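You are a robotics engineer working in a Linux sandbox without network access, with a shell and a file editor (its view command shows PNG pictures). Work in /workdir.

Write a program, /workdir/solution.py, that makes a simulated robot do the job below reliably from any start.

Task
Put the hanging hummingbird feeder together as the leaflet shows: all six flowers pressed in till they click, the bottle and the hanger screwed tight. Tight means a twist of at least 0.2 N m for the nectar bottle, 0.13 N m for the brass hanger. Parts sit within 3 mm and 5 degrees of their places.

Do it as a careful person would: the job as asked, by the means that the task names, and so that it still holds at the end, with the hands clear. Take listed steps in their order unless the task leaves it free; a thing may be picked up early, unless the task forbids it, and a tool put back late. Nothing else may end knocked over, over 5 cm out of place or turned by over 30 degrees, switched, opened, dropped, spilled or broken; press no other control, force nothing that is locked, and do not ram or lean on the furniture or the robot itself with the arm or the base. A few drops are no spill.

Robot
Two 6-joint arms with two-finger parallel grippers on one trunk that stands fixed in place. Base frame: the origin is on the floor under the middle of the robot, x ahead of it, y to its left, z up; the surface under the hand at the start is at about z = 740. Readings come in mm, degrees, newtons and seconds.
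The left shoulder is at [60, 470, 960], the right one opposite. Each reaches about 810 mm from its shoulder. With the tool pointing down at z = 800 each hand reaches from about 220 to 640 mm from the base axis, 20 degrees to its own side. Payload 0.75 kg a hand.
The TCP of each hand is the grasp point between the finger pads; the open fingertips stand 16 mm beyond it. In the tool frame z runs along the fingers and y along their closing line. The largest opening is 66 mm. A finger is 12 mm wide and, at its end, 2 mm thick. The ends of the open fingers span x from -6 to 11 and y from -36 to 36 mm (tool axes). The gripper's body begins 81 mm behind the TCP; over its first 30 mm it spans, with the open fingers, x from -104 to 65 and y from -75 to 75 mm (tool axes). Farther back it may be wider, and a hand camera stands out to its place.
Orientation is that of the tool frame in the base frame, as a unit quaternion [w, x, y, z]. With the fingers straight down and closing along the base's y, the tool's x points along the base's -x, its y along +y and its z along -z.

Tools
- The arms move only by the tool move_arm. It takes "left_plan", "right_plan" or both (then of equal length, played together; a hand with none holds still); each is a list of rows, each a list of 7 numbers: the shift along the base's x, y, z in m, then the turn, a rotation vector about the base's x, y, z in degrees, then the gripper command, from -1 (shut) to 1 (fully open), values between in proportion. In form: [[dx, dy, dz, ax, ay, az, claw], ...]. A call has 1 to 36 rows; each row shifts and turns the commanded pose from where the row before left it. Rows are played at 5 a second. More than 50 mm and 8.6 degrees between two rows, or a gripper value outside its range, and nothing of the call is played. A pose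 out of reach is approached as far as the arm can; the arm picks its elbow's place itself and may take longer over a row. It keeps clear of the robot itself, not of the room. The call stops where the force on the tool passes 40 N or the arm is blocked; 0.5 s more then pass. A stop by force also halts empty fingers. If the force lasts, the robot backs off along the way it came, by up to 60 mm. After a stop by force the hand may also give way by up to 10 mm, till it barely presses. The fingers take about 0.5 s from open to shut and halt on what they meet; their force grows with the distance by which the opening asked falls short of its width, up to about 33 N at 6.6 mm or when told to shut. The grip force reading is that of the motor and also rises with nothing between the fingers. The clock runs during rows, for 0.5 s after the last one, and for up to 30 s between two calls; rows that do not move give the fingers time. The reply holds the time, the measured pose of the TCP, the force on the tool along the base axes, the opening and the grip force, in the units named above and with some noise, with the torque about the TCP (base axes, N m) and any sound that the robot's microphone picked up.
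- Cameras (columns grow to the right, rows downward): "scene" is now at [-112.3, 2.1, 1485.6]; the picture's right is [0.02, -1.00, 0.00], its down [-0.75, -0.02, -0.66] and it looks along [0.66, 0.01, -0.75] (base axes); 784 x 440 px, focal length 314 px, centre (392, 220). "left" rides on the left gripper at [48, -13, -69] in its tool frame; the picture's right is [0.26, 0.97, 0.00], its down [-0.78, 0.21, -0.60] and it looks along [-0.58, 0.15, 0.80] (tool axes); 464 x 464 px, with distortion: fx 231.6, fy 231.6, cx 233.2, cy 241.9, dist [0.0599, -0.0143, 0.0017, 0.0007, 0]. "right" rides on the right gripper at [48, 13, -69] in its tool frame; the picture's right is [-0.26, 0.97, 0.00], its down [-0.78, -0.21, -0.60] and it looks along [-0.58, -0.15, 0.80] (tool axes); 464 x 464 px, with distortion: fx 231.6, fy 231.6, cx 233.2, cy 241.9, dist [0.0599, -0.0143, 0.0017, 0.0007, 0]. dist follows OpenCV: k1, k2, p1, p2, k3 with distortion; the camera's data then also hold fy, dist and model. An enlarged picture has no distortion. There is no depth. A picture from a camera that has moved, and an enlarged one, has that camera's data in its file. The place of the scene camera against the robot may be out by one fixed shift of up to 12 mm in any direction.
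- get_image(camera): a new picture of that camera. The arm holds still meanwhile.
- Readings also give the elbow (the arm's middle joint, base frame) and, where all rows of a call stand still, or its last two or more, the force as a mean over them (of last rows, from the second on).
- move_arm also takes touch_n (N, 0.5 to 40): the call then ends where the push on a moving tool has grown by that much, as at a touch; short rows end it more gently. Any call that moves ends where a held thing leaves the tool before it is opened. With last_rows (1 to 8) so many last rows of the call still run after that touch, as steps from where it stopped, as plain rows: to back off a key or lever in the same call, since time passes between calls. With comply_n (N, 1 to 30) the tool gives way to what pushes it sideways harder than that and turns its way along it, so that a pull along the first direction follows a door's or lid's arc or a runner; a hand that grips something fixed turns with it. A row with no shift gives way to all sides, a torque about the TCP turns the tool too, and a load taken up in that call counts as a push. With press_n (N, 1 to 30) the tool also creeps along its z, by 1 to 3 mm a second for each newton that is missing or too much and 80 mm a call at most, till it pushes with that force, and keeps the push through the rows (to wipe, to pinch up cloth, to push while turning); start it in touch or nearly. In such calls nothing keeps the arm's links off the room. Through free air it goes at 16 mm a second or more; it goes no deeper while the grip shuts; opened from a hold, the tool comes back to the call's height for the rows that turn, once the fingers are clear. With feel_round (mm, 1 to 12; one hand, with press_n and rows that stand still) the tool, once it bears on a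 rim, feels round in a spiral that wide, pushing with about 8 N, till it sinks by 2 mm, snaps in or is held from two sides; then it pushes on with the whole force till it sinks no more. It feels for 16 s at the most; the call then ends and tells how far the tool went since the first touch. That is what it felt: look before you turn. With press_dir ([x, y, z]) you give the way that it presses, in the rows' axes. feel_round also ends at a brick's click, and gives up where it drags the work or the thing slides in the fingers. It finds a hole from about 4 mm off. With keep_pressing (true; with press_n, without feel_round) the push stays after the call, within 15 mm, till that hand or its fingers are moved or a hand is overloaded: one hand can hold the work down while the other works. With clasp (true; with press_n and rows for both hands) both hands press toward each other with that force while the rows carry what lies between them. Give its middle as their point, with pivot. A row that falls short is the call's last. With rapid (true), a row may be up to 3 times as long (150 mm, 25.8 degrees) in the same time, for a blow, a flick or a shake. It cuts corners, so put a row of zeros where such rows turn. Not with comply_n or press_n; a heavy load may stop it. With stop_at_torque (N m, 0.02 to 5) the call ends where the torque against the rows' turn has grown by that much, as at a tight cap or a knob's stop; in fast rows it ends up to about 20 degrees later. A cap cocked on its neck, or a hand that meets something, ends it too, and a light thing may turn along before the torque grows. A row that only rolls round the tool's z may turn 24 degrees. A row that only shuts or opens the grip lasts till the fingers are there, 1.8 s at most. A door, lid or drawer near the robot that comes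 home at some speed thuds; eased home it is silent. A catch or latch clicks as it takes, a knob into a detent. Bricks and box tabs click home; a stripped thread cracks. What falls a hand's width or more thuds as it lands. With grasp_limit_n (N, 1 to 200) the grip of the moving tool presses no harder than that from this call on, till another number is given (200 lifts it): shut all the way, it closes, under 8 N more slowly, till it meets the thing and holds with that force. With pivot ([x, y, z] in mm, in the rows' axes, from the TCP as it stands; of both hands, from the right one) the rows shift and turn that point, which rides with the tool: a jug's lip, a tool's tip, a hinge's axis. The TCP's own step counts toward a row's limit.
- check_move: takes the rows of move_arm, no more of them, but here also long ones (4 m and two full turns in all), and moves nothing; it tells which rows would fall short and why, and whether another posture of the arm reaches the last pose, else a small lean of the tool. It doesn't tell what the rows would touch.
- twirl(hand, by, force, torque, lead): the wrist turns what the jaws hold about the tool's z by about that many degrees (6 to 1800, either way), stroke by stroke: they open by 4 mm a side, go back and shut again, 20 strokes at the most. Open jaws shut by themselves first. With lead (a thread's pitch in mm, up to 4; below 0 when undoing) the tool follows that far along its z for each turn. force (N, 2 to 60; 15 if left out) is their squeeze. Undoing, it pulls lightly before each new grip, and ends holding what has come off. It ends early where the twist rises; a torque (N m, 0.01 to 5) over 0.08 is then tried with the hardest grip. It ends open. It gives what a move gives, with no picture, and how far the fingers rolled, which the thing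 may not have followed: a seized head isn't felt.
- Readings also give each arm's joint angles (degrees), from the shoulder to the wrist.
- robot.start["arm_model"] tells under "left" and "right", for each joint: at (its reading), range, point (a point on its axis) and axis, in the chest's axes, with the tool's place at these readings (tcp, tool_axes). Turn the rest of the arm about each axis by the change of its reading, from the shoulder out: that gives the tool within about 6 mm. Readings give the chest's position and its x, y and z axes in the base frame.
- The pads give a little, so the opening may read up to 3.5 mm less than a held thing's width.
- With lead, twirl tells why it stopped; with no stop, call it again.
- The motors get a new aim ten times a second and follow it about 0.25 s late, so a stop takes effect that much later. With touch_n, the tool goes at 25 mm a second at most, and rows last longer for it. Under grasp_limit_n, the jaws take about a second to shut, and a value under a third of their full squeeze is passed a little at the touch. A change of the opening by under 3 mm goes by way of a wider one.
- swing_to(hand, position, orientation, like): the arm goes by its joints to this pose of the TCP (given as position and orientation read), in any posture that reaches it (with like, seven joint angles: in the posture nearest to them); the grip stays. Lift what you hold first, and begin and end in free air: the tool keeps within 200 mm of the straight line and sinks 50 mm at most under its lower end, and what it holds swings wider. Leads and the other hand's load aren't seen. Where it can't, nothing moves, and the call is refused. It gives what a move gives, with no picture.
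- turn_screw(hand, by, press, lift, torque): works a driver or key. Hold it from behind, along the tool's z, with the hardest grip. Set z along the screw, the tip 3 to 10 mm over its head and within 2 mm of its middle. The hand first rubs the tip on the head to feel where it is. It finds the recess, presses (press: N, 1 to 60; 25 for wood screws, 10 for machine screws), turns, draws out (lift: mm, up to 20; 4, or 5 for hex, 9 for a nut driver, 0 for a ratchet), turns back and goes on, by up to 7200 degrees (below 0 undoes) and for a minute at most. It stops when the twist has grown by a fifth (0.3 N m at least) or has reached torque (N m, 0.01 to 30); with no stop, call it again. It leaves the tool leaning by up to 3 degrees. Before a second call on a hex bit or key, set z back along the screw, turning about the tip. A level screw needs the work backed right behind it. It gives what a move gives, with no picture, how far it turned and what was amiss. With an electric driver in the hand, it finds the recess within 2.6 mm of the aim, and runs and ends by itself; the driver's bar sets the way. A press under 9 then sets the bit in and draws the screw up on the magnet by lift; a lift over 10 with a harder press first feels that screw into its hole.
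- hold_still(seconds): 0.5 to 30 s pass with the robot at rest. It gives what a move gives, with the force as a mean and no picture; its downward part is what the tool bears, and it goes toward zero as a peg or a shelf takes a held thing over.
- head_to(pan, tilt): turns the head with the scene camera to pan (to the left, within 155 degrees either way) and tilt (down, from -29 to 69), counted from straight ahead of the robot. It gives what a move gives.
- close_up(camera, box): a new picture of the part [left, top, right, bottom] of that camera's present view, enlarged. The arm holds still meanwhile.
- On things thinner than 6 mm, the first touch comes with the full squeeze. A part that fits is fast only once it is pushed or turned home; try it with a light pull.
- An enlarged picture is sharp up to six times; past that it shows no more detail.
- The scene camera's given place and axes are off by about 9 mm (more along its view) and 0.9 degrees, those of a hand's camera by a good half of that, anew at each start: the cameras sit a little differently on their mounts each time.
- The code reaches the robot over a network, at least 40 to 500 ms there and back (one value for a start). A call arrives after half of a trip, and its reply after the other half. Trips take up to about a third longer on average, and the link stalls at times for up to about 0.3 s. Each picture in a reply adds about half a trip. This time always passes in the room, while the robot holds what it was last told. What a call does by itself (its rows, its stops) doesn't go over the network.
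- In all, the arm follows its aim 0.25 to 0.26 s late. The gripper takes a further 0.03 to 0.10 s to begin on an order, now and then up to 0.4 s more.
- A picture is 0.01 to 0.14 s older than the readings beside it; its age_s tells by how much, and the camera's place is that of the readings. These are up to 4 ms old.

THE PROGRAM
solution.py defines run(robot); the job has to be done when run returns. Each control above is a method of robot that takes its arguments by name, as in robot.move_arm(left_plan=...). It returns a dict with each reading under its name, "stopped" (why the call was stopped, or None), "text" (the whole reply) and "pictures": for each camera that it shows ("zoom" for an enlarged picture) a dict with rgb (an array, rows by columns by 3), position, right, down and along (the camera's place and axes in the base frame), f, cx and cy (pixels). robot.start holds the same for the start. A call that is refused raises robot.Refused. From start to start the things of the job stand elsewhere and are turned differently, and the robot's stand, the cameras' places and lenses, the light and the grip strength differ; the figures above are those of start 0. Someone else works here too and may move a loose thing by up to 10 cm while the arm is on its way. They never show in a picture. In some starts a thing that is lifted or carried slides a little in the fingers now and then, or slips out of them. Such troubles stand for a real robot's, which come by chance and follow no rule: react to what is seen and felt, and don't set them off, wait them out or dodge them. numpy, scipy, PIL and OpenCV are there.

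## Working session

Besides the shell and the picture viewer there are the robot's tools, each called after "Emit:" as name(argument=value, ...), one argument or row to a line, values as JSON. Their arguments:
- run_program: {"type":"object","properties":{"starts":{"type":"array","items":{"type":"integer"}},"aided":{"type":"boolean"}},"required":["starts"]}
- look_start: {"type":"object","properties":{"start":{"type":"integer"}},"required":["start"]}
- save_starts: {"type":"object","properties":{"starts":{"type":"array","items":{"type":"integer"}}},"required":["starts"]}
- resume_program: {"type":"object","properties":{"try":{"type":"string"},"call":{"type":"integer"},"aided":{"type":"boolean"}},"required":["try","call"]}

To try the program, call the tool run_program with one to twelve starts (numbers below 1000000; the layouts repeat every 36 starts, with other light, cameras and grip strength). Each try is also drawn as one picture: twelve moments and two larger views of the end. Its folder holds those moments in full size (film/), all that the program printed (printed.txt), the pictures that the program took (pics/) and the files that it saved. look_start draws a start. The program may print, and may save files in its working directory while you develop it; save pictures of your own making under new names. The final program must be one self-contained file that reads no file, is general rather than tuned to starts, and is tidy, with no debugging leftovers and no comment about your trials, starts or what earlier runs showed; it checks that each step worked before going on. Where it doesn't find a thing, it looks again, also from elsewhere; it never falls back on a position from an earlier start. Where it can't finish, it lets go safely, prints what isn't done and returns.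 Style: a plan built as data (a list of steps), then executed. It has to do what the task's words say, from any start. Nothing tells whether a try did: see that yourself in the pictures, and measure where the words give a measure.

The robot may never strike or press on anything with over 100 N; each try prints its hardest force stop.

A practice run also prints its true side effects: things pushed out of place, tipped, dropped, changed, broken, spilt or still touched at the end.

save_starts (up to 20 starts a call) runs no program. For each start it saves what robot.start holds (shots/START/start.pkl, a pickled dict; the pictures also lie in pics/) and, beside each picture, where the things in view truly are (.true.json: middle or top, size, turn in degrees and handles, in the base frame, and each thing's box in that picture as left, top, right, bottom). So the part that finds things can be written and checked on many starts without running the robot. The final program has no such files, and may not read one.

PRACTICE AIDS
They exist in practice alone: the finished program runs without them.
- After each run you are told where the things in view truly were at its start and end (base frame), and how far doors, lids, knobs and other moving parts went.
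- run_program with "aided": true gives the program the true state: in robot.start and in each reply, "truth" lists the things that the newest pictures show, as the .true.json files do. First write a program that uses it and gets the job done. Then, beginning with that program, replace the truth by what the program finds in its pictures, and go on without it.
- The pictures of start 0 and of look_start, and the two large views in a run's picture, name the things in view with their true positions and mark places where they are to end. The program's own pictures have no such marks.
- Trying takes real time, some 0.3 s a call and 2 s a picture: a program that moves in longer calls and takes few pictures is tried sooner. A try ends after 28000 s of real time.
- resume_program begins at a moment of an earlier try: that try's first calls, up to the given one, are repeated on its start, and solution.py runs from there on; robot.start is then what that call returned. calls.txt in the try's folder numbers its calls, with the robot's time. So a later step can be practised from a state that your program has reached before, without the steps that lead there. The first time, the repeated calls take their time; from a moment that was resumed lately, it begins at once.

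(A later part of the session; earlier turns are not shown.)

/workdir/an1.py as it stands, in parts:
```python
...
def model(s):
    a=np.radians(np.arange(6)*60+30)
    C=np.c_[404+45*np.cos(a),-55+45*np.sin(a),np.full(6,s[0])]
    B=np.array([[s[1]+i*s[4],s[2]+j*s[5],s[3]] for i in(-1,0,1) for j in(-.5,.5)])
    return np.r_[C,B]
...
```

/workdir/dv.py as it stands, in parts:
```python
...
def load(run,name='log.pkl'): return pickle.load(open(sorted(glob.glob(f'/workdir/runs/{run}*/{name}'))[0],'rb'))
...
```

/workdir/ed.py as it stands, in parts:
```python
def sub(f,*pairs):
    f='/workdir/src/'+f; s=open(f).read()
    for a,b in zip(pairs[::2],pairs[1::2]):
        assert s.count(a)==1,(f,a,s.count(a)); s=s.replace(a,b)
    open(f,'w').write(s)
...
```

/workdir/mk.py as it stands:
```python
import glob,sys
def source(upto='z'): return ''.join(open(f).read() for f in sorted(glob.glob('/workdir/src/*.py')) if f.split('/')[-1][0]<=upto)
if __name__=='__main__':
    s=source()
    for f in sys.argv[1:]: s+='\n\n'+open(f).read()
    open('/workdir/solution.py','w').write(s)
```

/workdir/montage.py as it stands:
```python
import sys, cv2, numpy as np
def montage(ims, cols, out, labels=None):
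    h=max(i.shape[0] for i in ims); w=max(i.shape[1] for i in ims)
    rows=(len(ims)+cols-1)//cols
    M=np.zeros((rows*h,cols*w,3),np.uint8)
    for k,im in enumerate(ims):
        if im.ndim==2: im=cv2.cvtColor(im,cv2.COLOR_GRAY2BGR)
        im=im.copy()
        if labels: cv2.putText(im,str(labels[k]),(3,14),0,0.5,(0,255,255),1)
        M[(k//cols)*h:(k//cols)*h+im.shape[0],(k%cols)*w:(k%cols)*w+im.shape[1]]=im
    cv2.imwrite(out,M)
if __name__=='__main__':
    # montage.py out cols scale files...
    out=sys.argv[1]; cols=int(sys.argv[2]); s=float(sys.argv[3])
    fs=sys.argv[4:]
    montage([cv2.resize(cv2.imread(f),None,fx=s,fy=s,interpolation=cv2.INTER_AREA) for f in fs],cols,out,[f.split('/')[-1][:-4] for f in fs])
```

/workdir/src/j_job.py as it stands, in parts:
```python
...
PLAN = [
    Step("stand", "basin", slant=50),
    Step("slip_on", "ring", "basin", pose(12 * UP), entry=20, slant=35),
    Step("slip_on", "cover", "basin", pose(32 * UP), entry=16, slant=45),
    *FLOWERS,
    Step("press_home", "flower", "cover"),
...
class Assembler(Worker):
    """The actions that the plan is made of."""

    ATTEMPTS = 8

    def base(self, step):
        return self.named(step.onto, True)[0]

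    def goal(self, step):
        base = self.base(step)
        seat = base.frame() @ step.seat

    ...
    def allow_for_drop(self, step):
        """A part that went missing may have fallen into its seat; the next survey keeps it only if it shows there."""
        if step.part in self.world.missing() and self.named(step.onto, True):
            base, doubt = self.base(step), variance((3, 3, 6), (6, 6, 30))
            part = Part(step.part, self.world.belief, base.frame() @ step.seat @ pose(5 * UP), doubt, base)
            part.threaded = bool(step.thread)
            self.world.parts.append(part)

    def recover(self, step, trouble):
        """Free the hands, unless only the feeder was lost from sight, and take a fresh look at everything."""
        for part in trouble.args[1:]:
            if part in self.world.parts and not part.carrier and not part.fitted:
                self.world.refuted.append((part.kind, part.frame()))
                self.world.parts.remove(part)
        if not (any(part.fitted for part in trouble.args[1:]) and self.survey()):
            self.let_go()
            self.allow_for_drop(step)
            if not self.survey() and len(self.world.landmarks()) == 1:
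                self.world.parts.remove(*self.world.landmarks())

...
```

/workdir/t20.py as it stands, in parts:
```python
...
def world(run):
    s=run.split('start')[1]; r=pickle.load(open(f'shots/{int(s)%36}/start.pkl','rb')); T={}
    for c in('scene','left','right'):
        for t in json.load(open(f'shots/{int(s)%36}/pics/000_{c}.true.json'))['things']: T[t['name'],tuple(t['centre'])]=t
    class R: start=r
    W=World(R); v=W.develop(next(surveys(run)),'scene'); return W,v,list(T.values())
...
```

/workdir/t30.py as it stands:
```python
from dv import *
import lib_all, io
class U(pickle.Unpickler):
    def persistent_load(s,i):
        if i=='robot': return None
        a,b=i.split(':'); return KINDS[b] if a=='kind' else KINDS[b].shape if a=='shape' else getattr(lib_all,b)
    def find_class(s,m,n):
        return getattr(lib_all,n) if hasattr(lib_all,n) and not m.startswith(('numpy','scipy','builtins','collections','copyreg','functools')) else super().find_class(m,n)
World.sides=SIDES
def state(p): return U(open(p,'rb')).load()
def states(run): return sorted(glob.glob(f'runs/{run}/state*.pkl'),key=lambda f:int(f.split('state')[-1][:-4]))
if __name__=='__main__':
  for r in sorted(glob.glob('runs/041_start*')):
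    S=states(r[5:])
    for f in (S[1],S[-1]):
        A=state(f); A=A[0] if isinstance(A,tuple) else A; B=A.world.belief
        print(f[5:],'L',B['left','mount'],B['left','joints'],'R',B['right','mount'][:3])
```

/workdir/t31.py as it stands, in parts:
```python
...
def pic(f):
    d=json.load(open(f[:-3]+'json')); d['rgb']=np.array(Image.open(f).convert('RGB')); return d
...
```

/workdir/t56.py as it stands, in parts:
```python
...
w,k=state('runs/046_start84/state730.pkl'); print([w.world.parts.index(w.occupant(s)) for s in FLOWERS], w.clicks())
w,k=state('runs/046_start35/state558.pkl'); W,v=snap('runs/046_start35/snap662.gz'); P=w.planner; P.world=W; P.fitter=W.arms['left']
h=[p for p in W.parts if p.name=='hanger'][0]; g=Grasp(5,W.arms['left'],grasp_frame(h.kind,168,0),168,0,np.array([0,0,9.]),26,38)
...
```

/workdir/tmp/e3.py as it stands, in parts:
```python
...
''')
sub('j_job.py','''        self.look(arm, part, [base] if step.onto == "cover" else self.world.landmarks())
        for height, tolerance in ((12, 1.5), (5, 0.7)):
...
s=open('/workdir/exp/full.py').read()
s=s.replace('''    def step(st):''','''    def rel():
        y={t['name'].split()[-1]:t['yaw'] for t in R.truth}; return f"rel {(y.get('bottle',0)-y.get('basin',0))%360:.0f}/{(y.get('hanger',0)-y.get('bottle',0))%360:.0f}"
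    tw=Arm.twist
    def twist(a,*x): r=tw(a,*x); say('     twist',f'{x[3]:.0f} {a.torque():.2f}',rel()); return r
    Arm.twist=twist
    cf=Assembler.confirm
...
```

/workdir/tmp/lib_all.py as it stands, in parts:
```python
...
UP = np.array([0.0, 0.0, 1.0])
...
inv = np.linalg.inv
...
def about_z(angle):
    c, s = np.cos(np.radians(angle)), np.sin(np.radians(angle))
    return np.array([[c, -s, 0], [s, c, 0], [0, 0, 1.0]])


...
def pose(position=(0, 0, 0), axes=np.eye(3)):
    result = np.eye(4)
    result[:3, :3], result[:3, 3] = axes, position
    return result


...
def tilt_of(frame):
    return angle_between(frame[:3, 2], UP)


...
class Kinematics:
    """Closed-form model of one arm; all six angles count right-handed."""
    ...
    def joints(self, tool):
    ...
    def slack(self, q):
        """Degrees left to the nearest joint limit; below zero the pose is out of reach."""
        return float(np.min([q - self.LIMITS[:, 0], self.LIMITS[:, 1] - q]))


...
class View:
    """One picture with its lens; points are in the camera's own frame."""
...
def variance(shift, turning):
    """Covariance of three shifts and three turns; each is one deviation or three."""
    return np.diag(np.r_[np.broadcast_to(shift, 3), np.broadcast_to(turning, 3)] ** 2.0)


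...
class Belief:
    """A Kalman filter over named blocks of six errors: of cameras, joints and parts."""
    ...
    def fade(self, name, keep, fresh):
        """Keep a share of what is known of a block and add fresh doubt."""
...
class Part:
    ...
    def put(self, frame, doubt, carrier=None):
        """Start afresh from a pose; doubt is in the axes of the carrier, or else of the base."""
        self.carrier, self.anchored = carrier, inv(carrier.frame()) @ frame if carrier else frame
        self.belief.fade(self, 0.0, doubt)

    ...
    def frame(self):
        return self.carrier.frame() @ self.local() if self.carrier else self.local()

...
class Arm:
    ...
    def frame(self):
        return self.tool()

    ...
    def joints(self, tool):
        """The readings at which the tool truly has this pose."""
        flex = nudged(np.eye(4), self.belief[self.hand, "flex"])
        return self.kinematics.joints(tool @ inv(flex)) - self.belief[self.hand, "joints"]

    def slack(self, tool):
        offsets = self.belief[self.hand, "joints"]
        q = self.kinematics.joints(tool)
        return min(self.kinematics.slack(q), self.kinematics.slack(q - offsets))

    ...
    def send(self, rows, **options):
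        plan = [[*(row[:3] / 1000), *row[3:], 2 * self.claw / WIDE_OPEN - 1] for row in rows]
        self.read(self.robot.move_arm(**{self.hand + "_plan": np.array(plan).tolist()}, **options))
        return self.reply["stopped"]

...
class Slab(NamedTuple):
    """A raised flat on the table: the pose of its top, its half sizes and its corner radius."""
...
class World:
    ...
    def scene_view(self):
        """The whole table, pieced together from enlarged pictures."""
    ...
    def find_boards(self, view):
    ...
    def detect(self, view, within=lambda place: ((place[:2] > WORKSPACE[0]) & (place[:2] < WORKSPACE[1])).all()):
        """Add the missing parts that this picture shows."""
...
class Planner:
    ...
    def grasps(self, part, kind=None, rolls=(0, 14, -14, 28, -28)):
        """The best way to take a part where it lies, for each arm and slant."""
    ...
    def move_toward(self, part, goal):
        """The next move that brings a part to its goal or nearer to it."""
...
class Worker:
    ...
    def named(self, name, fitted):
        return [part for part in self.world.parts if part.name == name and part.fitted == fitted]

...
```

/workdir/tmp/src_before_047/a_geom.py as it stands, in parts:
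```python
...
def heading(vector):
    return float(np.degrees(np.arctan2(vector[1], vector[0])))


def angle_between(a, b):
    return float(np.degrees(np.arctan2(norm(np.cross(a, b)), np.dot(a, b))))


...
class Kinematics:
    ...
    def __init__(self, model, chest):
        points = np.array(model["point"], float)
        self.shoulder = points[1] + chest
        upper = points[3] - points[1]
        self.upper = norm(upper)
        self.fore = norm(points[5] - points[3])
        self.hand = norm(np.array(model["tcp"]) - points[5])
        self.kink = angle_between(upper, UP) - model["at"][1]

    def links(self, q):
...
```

View /workdir/tmp/m.png

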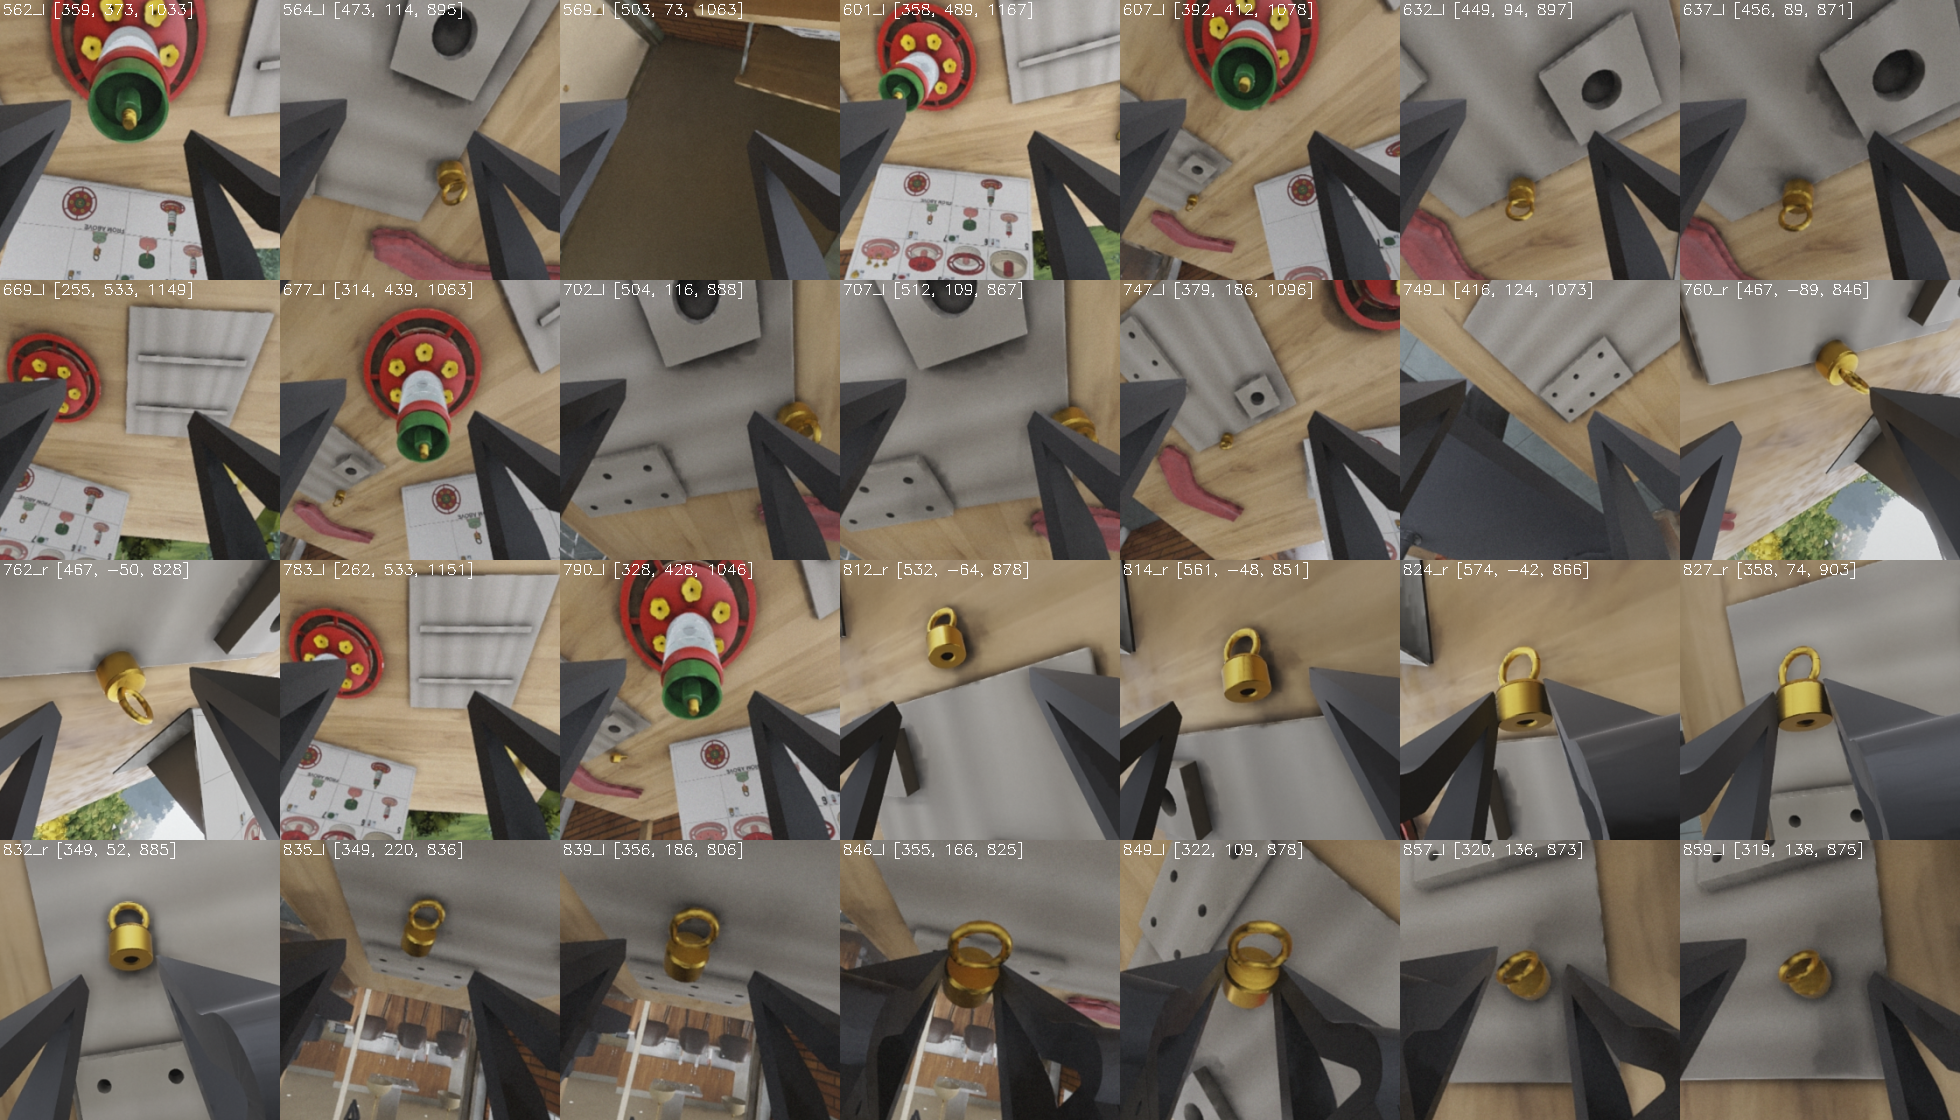

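View /workdir/runs/048_start77/film.png

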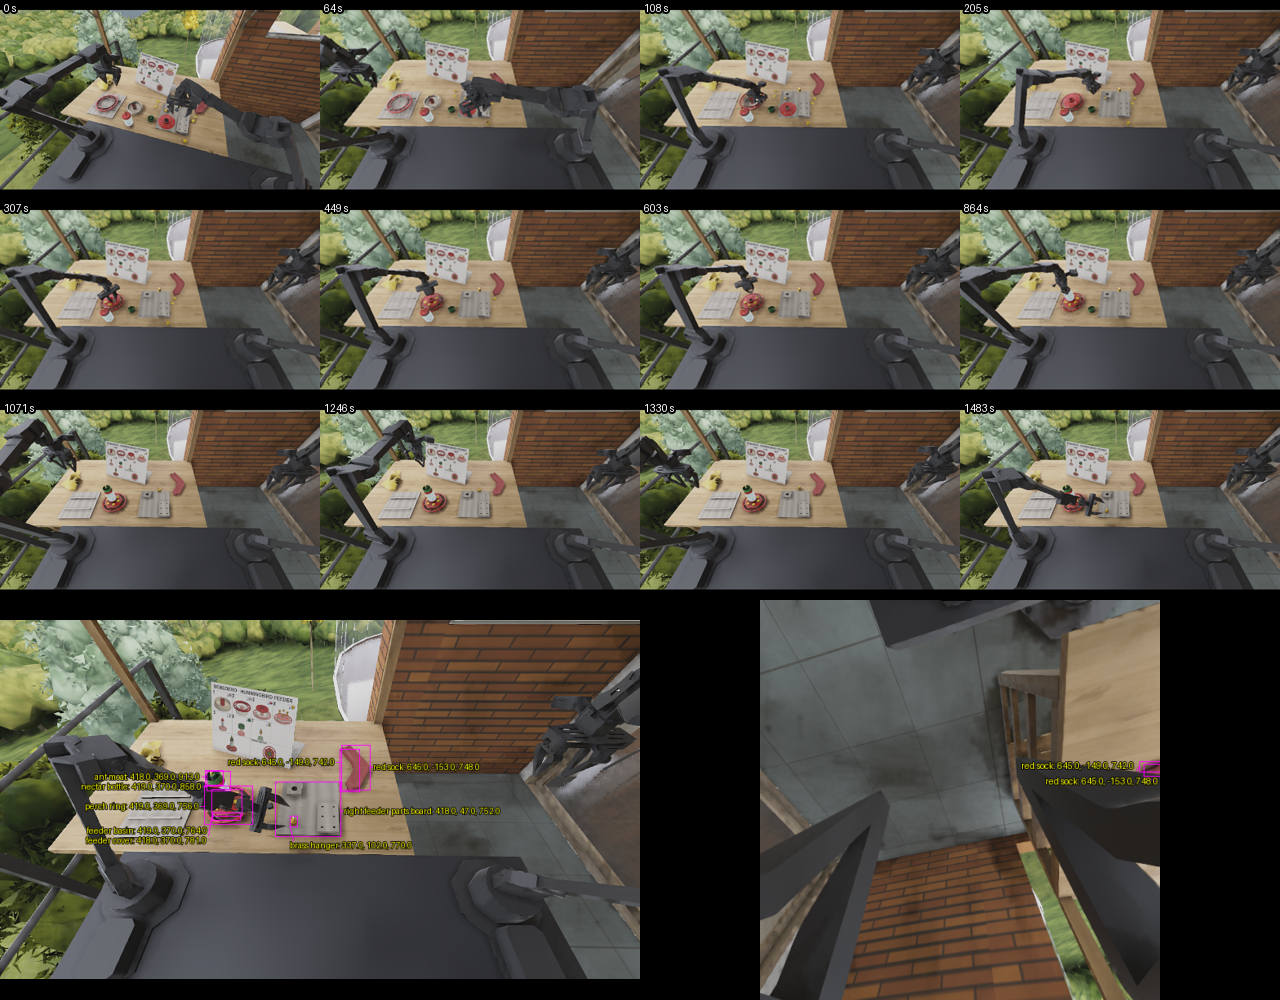

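```bash
cd /workdir; tail -14 runs/048_start77/calls.txt | tr '\n' ';'; echo; awk '$1>=560 && $1<=600' runs/048_start77/calls.txt | tr '\n' ';' | sed 's/ s / /g; s/move_arm/m/g'; echo; ls runs/048_start77/pics | tail -8 | tr '\n' ' '; cat runs/048_start77/pics/564_left.json | tr -d ' \n' | cut -c1-600; echo; cat > t57.py <<'E'
from t30 import *
from t31 import pic
w,k=state('runs/046_start35/state558.pkl'); arm=w.world.arms['left']; P=w.planner; W=w.world
for n in (562,564,569,601,607,632,637,669,677,702,707,747,749,835,849,857,859):
    v=View(pic(f'runs/048_start77/pics/{n}_left.png'),'left'); t=v.reported@inv(arm.mount); q=arm.kinematics.joints(t)
    print(n,t[:3,3].round(),'z',t[:3,2].round(2),q.round(),'slack',round(arm.kinematics.slack(q),1))
print('kink',arm.kinematics.kink)
h=[p for p in W.parts if p.name=='hanger'][0]; h.put(pose((546,10,749)),variance(1,1)); W.slabs=[Slab(pose((418,46,749),about_z(-90)),(130,120))]; W.holes=[]
b=w.named('basin',True)[0]; b.put(pose((419,370,740)),variance(1,1)); P.site=np.array([419,370,740.])
for g in P.grasps(h)[:10]: print(g.arm.hand,g.spin,g.slant,round(g.cost),g.arm.kinematics.joints(h.frame()@g.frame).round())
m=P.move_toward(h,w.goal(PLAN[k])); print(m.cost,m.grasp.arm.hand,m.grasp.slant,None if m.stop is None else m.stop[:3,3])
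E
python3 t57.py
```

```text
804 1461.0 s move_arm;805 1461.8 s move_arm;806 1463.3 s move_arm;807 1464.9 s move_arm;808 1466.6 s move_arm;809 1468.1 s move_arm;810 1468.2 s get_image;811 1475.5 s move_arm;812 1475.5 s get_image;813 1478.4 s move_arm;814 1479.6 s move_arm;815 1480.6 s move_arm;816 1481.7 s move_arm;817 1482.6 s move_arm;
560 1090.1 m;561 1090.1 get_image;562 1092.9 m;563 1093.8 m;564 1094.8 m;565 1095.9 m;566 1097.0 m;567 1098.0 m;568 1099.0 m;569 1100.0 m;570 1100.9 m;571 1102.1 m;572 1103.3 m;573 1105.0 m;574 1106.4 m;575 1107.3 m;576 1110.9 m;577 1112.0 head_to;578 1112.0 get_image;579 1112.1 close_up;580 1112.2 close_up;581 1112.3 close_up;582 1112.4 close_up;583 1112.5 close_up;584 1112.6 close_up;585 1130.5 m;586 1130.5 get_image;587 1131.5 m;588 1132.6 m;589 1133.4 m;590 1134.2 m;591 1134.2 get_image;592 1135.6 m;593 1136.3 m;594 1137.3 m;595 1138.1 m;596 1138.9 m;597 1139.9 m;598 1140.7 m;599 1141.4 m;600 1142.2 m;
846_left.json 846_left.png 849_left.json 849_left.png 857_left.json 857_left.png 859_left.json 859_left.png {"position":[473.0,113.9,894.9],"right":[0.9234,0.3771,-0.0718],"down":[0.345,-0.7331,0.5861],"along":[0.1684,-0.5661,-0.807],"f":231.6,"cx":233.2,"cy":241.9,"fy":231.6,"dist":[0.0599,-0.0143,0.0017,0.0007,0],"model":"radial","age_s":0.04}

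562 [411. 369. 967.] z [ 0.06 -0.04 -1.  ] [-15.   1. 106.  -1.  68.   2.] slack 57.5
564 [487.  68. 826.] z [-0.07 -0.02 -1.  ] [-42.  64.  29.  -3.  90.  41.] slack 6.3
569 [ 503.   34. 1138.] z [ 0.51 -0.61  0.6 ] [ -43.   32.   91. -174.   70. -140.] slack 0.4
601 [ 407.  473. 1100.] z [ 0.01 -0.09 -1.  ] [ 4. -2. 85. -5. 97. 29.] slack 29.4
607 [ 428.  372. 1013.] z [ 0.02 -0.1  -1.  ] [-12.   3.  95.  -5.  79.  48.] slack 46.6
632 [483.  66. 825.] z [-0.11 -0.03 -0.99] [-42.  65.  27.  -5.  92.   5.] slack 5.1
637 [493.  60. 801.] z [-0.07 -0.06 -1.  ] [-42.  68.  26.  -5.  88.   5.] slack 2.2
669 [ 305.  532. 1081.] z [ 0.02 -0.09 -1.  ] [ 18. -20. 106.  -5.  94.  27.] slack 32.3
677 [356. 405. 999.] z [ 0.03 -0.09 -0.99] [ -9. -11. 114.  -5.  74.  43.] slack 51.9
702 [485.  66. 822.] z [-0.09 -0.05 -1.  ] [-42.  63.  31.  -5.  88.  80.] slack 7.1
707 [494.  58. 802.] z [-0.07 -0.06 -1.  ] [-42.  69.  24.  -5.  88.  80.] slack 1.2
747 [ 416.  158. 1025.] z [-0.08 -0.06 -1.  ] [-39.  24.  63.  -5.  94.   4.] slack 31.7
749 [ 376.   86. 1009.] z [-0.09 -0.04 -1.  ] [-48.  30.  56.  -5.  95. 100.] slack 30.8
835 [360. 138. 821.] z [-0.03 -0.71 -0.7 ] [-32.  26. 118. -79.  39. 124.] slack 31.5
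849 [360.  86. 806.] z [ 0.02 -0.69 -0.73] [-40.  30. 112. -81.  31.   5.] slack 23.4
857 [339. 120. 792.] z [ 0.17 -0.73 -0.67] [ -40.   28.  127. -121.   31.    4.] slack 23.1
859 [339. 122. 795.] z [ 0.18 -0.73 -0.66] [ -40.   27.  128. -121.   31.    5.] slack 23.1
kink 11.224883552175953
left 168 -39.0 28 [-50.  61.  55.  39.  38. 116.]
left 168 -34.0 28 [-50.  63.  49.  29.  44. 125.]
right 204 -39.0 35 [  49.   61.   54.  -31.   32. -133.]
right 216 -34.0 36 [  46.   62.   52.  -11.   34. -163.]
left 312 34.0 38 [-42.  58.  59.  -6.  29.  10.]
right 240 -44.0 39 [ 41.  59.  62.  40.  21. 128.]
left 324 39.0 40 [-45.  56.  65.  16.  21. -22.]
right 48 34.0 41 [44. 61. 53.  4. 33. -7.]
left 348 44.0 41 [-51.  60.  60.  50.  35. -75.]
right 48 39.0 42 [44. 59. 59.  7. 23. -9.]
53.556316162425226 left -34.0 [421. 146. 749.]
```

```bash
cd /workdir; ls runs/048_start77/pics | grep json | awk -F_ '$1>=569 && $1<=640' | tr '\n' ' '; cat > t58.py <<'E'
from t30 import *
from t31 import pic
w,k=state('runs/046_start35/state558.pkl'); P=w.planner; W=w.world
F=sorted(glob.glob('runs/048_start77/pics/*.json'),key=lambda f:int(f.split('/')[-1].split('_')[0]))
num=lambda f:int(f.split('/')[-1].split('_')[0])
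for lo,hi in ((0,16),(608,631)):
    S=[f for f in F if lo<=num(f)<=hi and ('scene' in f or 'zoom' in f)]; z=[f for f in S if 'zoom' in f]; sc=[f for f in S if 'scene' in f][-1]
    class Rb:
        def get_image(s,camera): return {'pictures':{'scene':pic(sc[:-4]+'png')}}
        def close_up(s,**k): return {'pictures':{'zoom':pic(z.pop(0)[:-4]+'png')}}
    W.robot=Rb(); W.gains={}; W.belief=Belief(); W.belief.fade('scene',0.,variance(8.,.7)); W.parts=[]; W.refuted=[]
    v=W.scene_view(); W.find_boards(v); W.detect(v)
    print([(p.name,p.frame()[:3,3].round().tolist(),round(tilt_of(p.frame()))) for p in W.parts if p.name in('hanger','flower')], [(s.top[:3,3].round().tolist(),s.half) for s in W.slabs])
E
timeout 200 python3 t58.py
```

```text
569_left.json 593_scene.json 594_zoom.json 595_zoom.json 596_zoom.json 597_zoom.json 598_zoom.json 599_zoom.json 601_left.json 607_left.json 624_scene.json 625_zoom.json 626_zoom.json 627_zoom.json 628_zoom.json 629_zoom.json 630_zoom.json 632_left.json 637_left.json [('flower', [453.0, 124.0, 749.0], 0), ('flower', [240.0, -52.0, 740.0], 0), ('flower', [481.0, 218.0, 740.0], 0), ('flower', [455.0, -112.0, 740.0], 0), ('flower', [540.0, 214.0, 740.0], 0), ('flower', [413.0, -97.0, 740.0], 0), ('hanger', [542.0, 10.0, 749.0], 1)] [([411.0, 633.0, 749.0], (130, 120)), ([463.0, 634.0, 759.0], (7, 100)), ([359.0, 632.0, 759.0], (7, 100)), ([420.0, 44.0, 749.0], (130, 120)), ([361.0, -31.0, 761.0], (64, 41)), ([498.0, 104.0, 765.0], (31, 31))]
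[('flower', [425.0, 332.0, 740.0], 0), ('flower', [391.0, 361.0, 740.0], 0), ('flower', [468.0, 347.0, 740.0], 0), ('flower', [398.0, 407.0, 740.0], 0), ('flower', [442.0, 420.0, 740.0], 0), ('hanger', [535.0, 8.0, 748.0], 1)] [([411.0, 633.0, 749.0], (130, 120)), ([463.0, 634.0, 759.0], (7, 100)), ([359.0, 632.0, 759.0], (7, 100)), ([420.0, 44.0, 749.0], (130, 120)), ([361.0, -31.0, 761.0], (64, 41)), ([498.0, 104.0, 765.0], (31, 31))]
```

Emit:
save_starts(
  starts=[77],
)

```text
shots/77: start.pkl, pics/000_scene.true.json, pics/000_right.true.json, pics/000_left.true.json
```

```bash
cd /workdir; cat > t59.py <<'E'
from dv import *
for f in sorted(glob.glob('shots/*/start.pkl'),key=lambda f:int(f.split('/')[1])):
    s=pickle.load(open(f,'rb')); o=[]
    for h in ('left','right'):
        m=s['arm_model'][h]; K=Kinematics(m,np.array(s['chest position'])); p=np.array(m['point'],float); up=p[3]-p[1]
        signed=np.degrees(np.arctan2(np.cross(UP,up)@m['axis'][1],up[2]))-m['at'][1]
        o.append(f"{m['at'][1]:.0f}:{K.kink:.1f}/{signed:.1f}")
    print(f.split('/')[1],*o,end=' | ')
print(); print(m['at'],np.round(m['axis'],2).tolist())
E
python3 t59.py
```

```text
0 18:11.2/11.2 7:11.2/11.2 | 1 1:11.2/11.2 30:11.2/11.2 | 2 3:11.2/11.2 31:11.2/11.2 | 3 3:11.2/11.2 26:11.2/11.2 | 4 -4:11.2/11.2 55:11.2/11.2 | 5 -8:11.2/11.2 43:11.2/11.2 | 6 19:11.2/11.2 10:11.2/11.2 | 7 -9:11.2/11.2 44:11.2/11.2 | 8 17:11.2/11.2 6:11.2/11.2 | 9 7:11.2/11.2 26:11.2/11.2 | 10 -11:11.2/11.2 42:11.2/11.2 | 11 11:11.2/11.2 22:11.2/11.2 | 12 -12:13.7/11.2 43:11.2/11.2 | 13 15:11.2/11.2 19:11.2/11.2 | 14 5:11.2/11.2 9:11.2/11.2 | 15 1:11.2/11.2 53:11.2/11.2 | 16 11:11.2/11.2 11:11.2/11.2 | 17 5:11.2/11.2 17:11.2/11.2 | 18 8:11.2/11.2 30:11.2/11.2 | 19 9:11.2/11.2 24:11.2/11.2 | 20 -2:11.2/11.2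 51:11.2/11.2 | 24 6:11.2/11.2 22:11.2/11.2 | 27 1:11.2/11.2 27:11.2/11.2 | 77 -16:20.0/11.2 41:11.2/11.2 | 
[64.72, 41.07, 0.0, 42.16, 0.05, 97.62, 64.65] [[0.0, 0.0, 1.0], [-0.9, 0.43, 0.0], [0.0, 0.0, 0.0], [-0.9, 0.43, 0.0], [0.42, 0.9, 0.12], [-0.9, 0.43, 0.0], [-0.01, -0.01, -1.0]]
```

```bash
cd /workdir; cat > tmp/e.py <<'E'
from ed import *
sub('a_geom.py','''        self.kink = angle_between(upper, UP) - model["at"][1]
''','''        self.kink = heading([upper[2], np.cross(UP, upper) @ model["axis"][1]]) - model["at"][1]
''')
sub('j_job.py','ATTEMPTS = 8','ATTEMPTS = 12',
'''            self.allow_for_drop(step)
''','''            if not trouble.args[1:]:
                self.allow_for_drop(step)
''')
E
python3 tmp/e.py; python3 -c "import dv"; python3 t59.py | head -1 | tr '|' '\n' | grep -E '^ *(0|4|12|77) '; python3 mk.py; awk 'length>125{print FILENAME": "FNR}' solution.py; diff tmp/solution_048.py solution.py; python3 -c "
import runpy; g=runpy.run_path('solution.py'); print(len(g['PLAN']))"
```

```text
0 18:11.2/11.2 7:11.2/11.2 
 4 -4:11.2/11.2 55:11.2/11.2 
 12 -12:11.2/11.2 43:11.2/11.2 
 77 -16:11.2/11.2 41:11.2/11.2 
117c117
<         self.kink = angle_between(upper, UP) - model["at"][1]
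---
>         self.kink = heading([upper[2], np.cross(UP, upper) @ model["axis"][1]]) - model["at"][1]
1982c1982
<     ATTEMPTS = 8
---
>     ATTEMPTS = 12
2270c2270,2271
<             self.allow_for_drop(step)
---
>             if not trouble.args[1:]:
>                 self.allow_for_drop(step)
14
```

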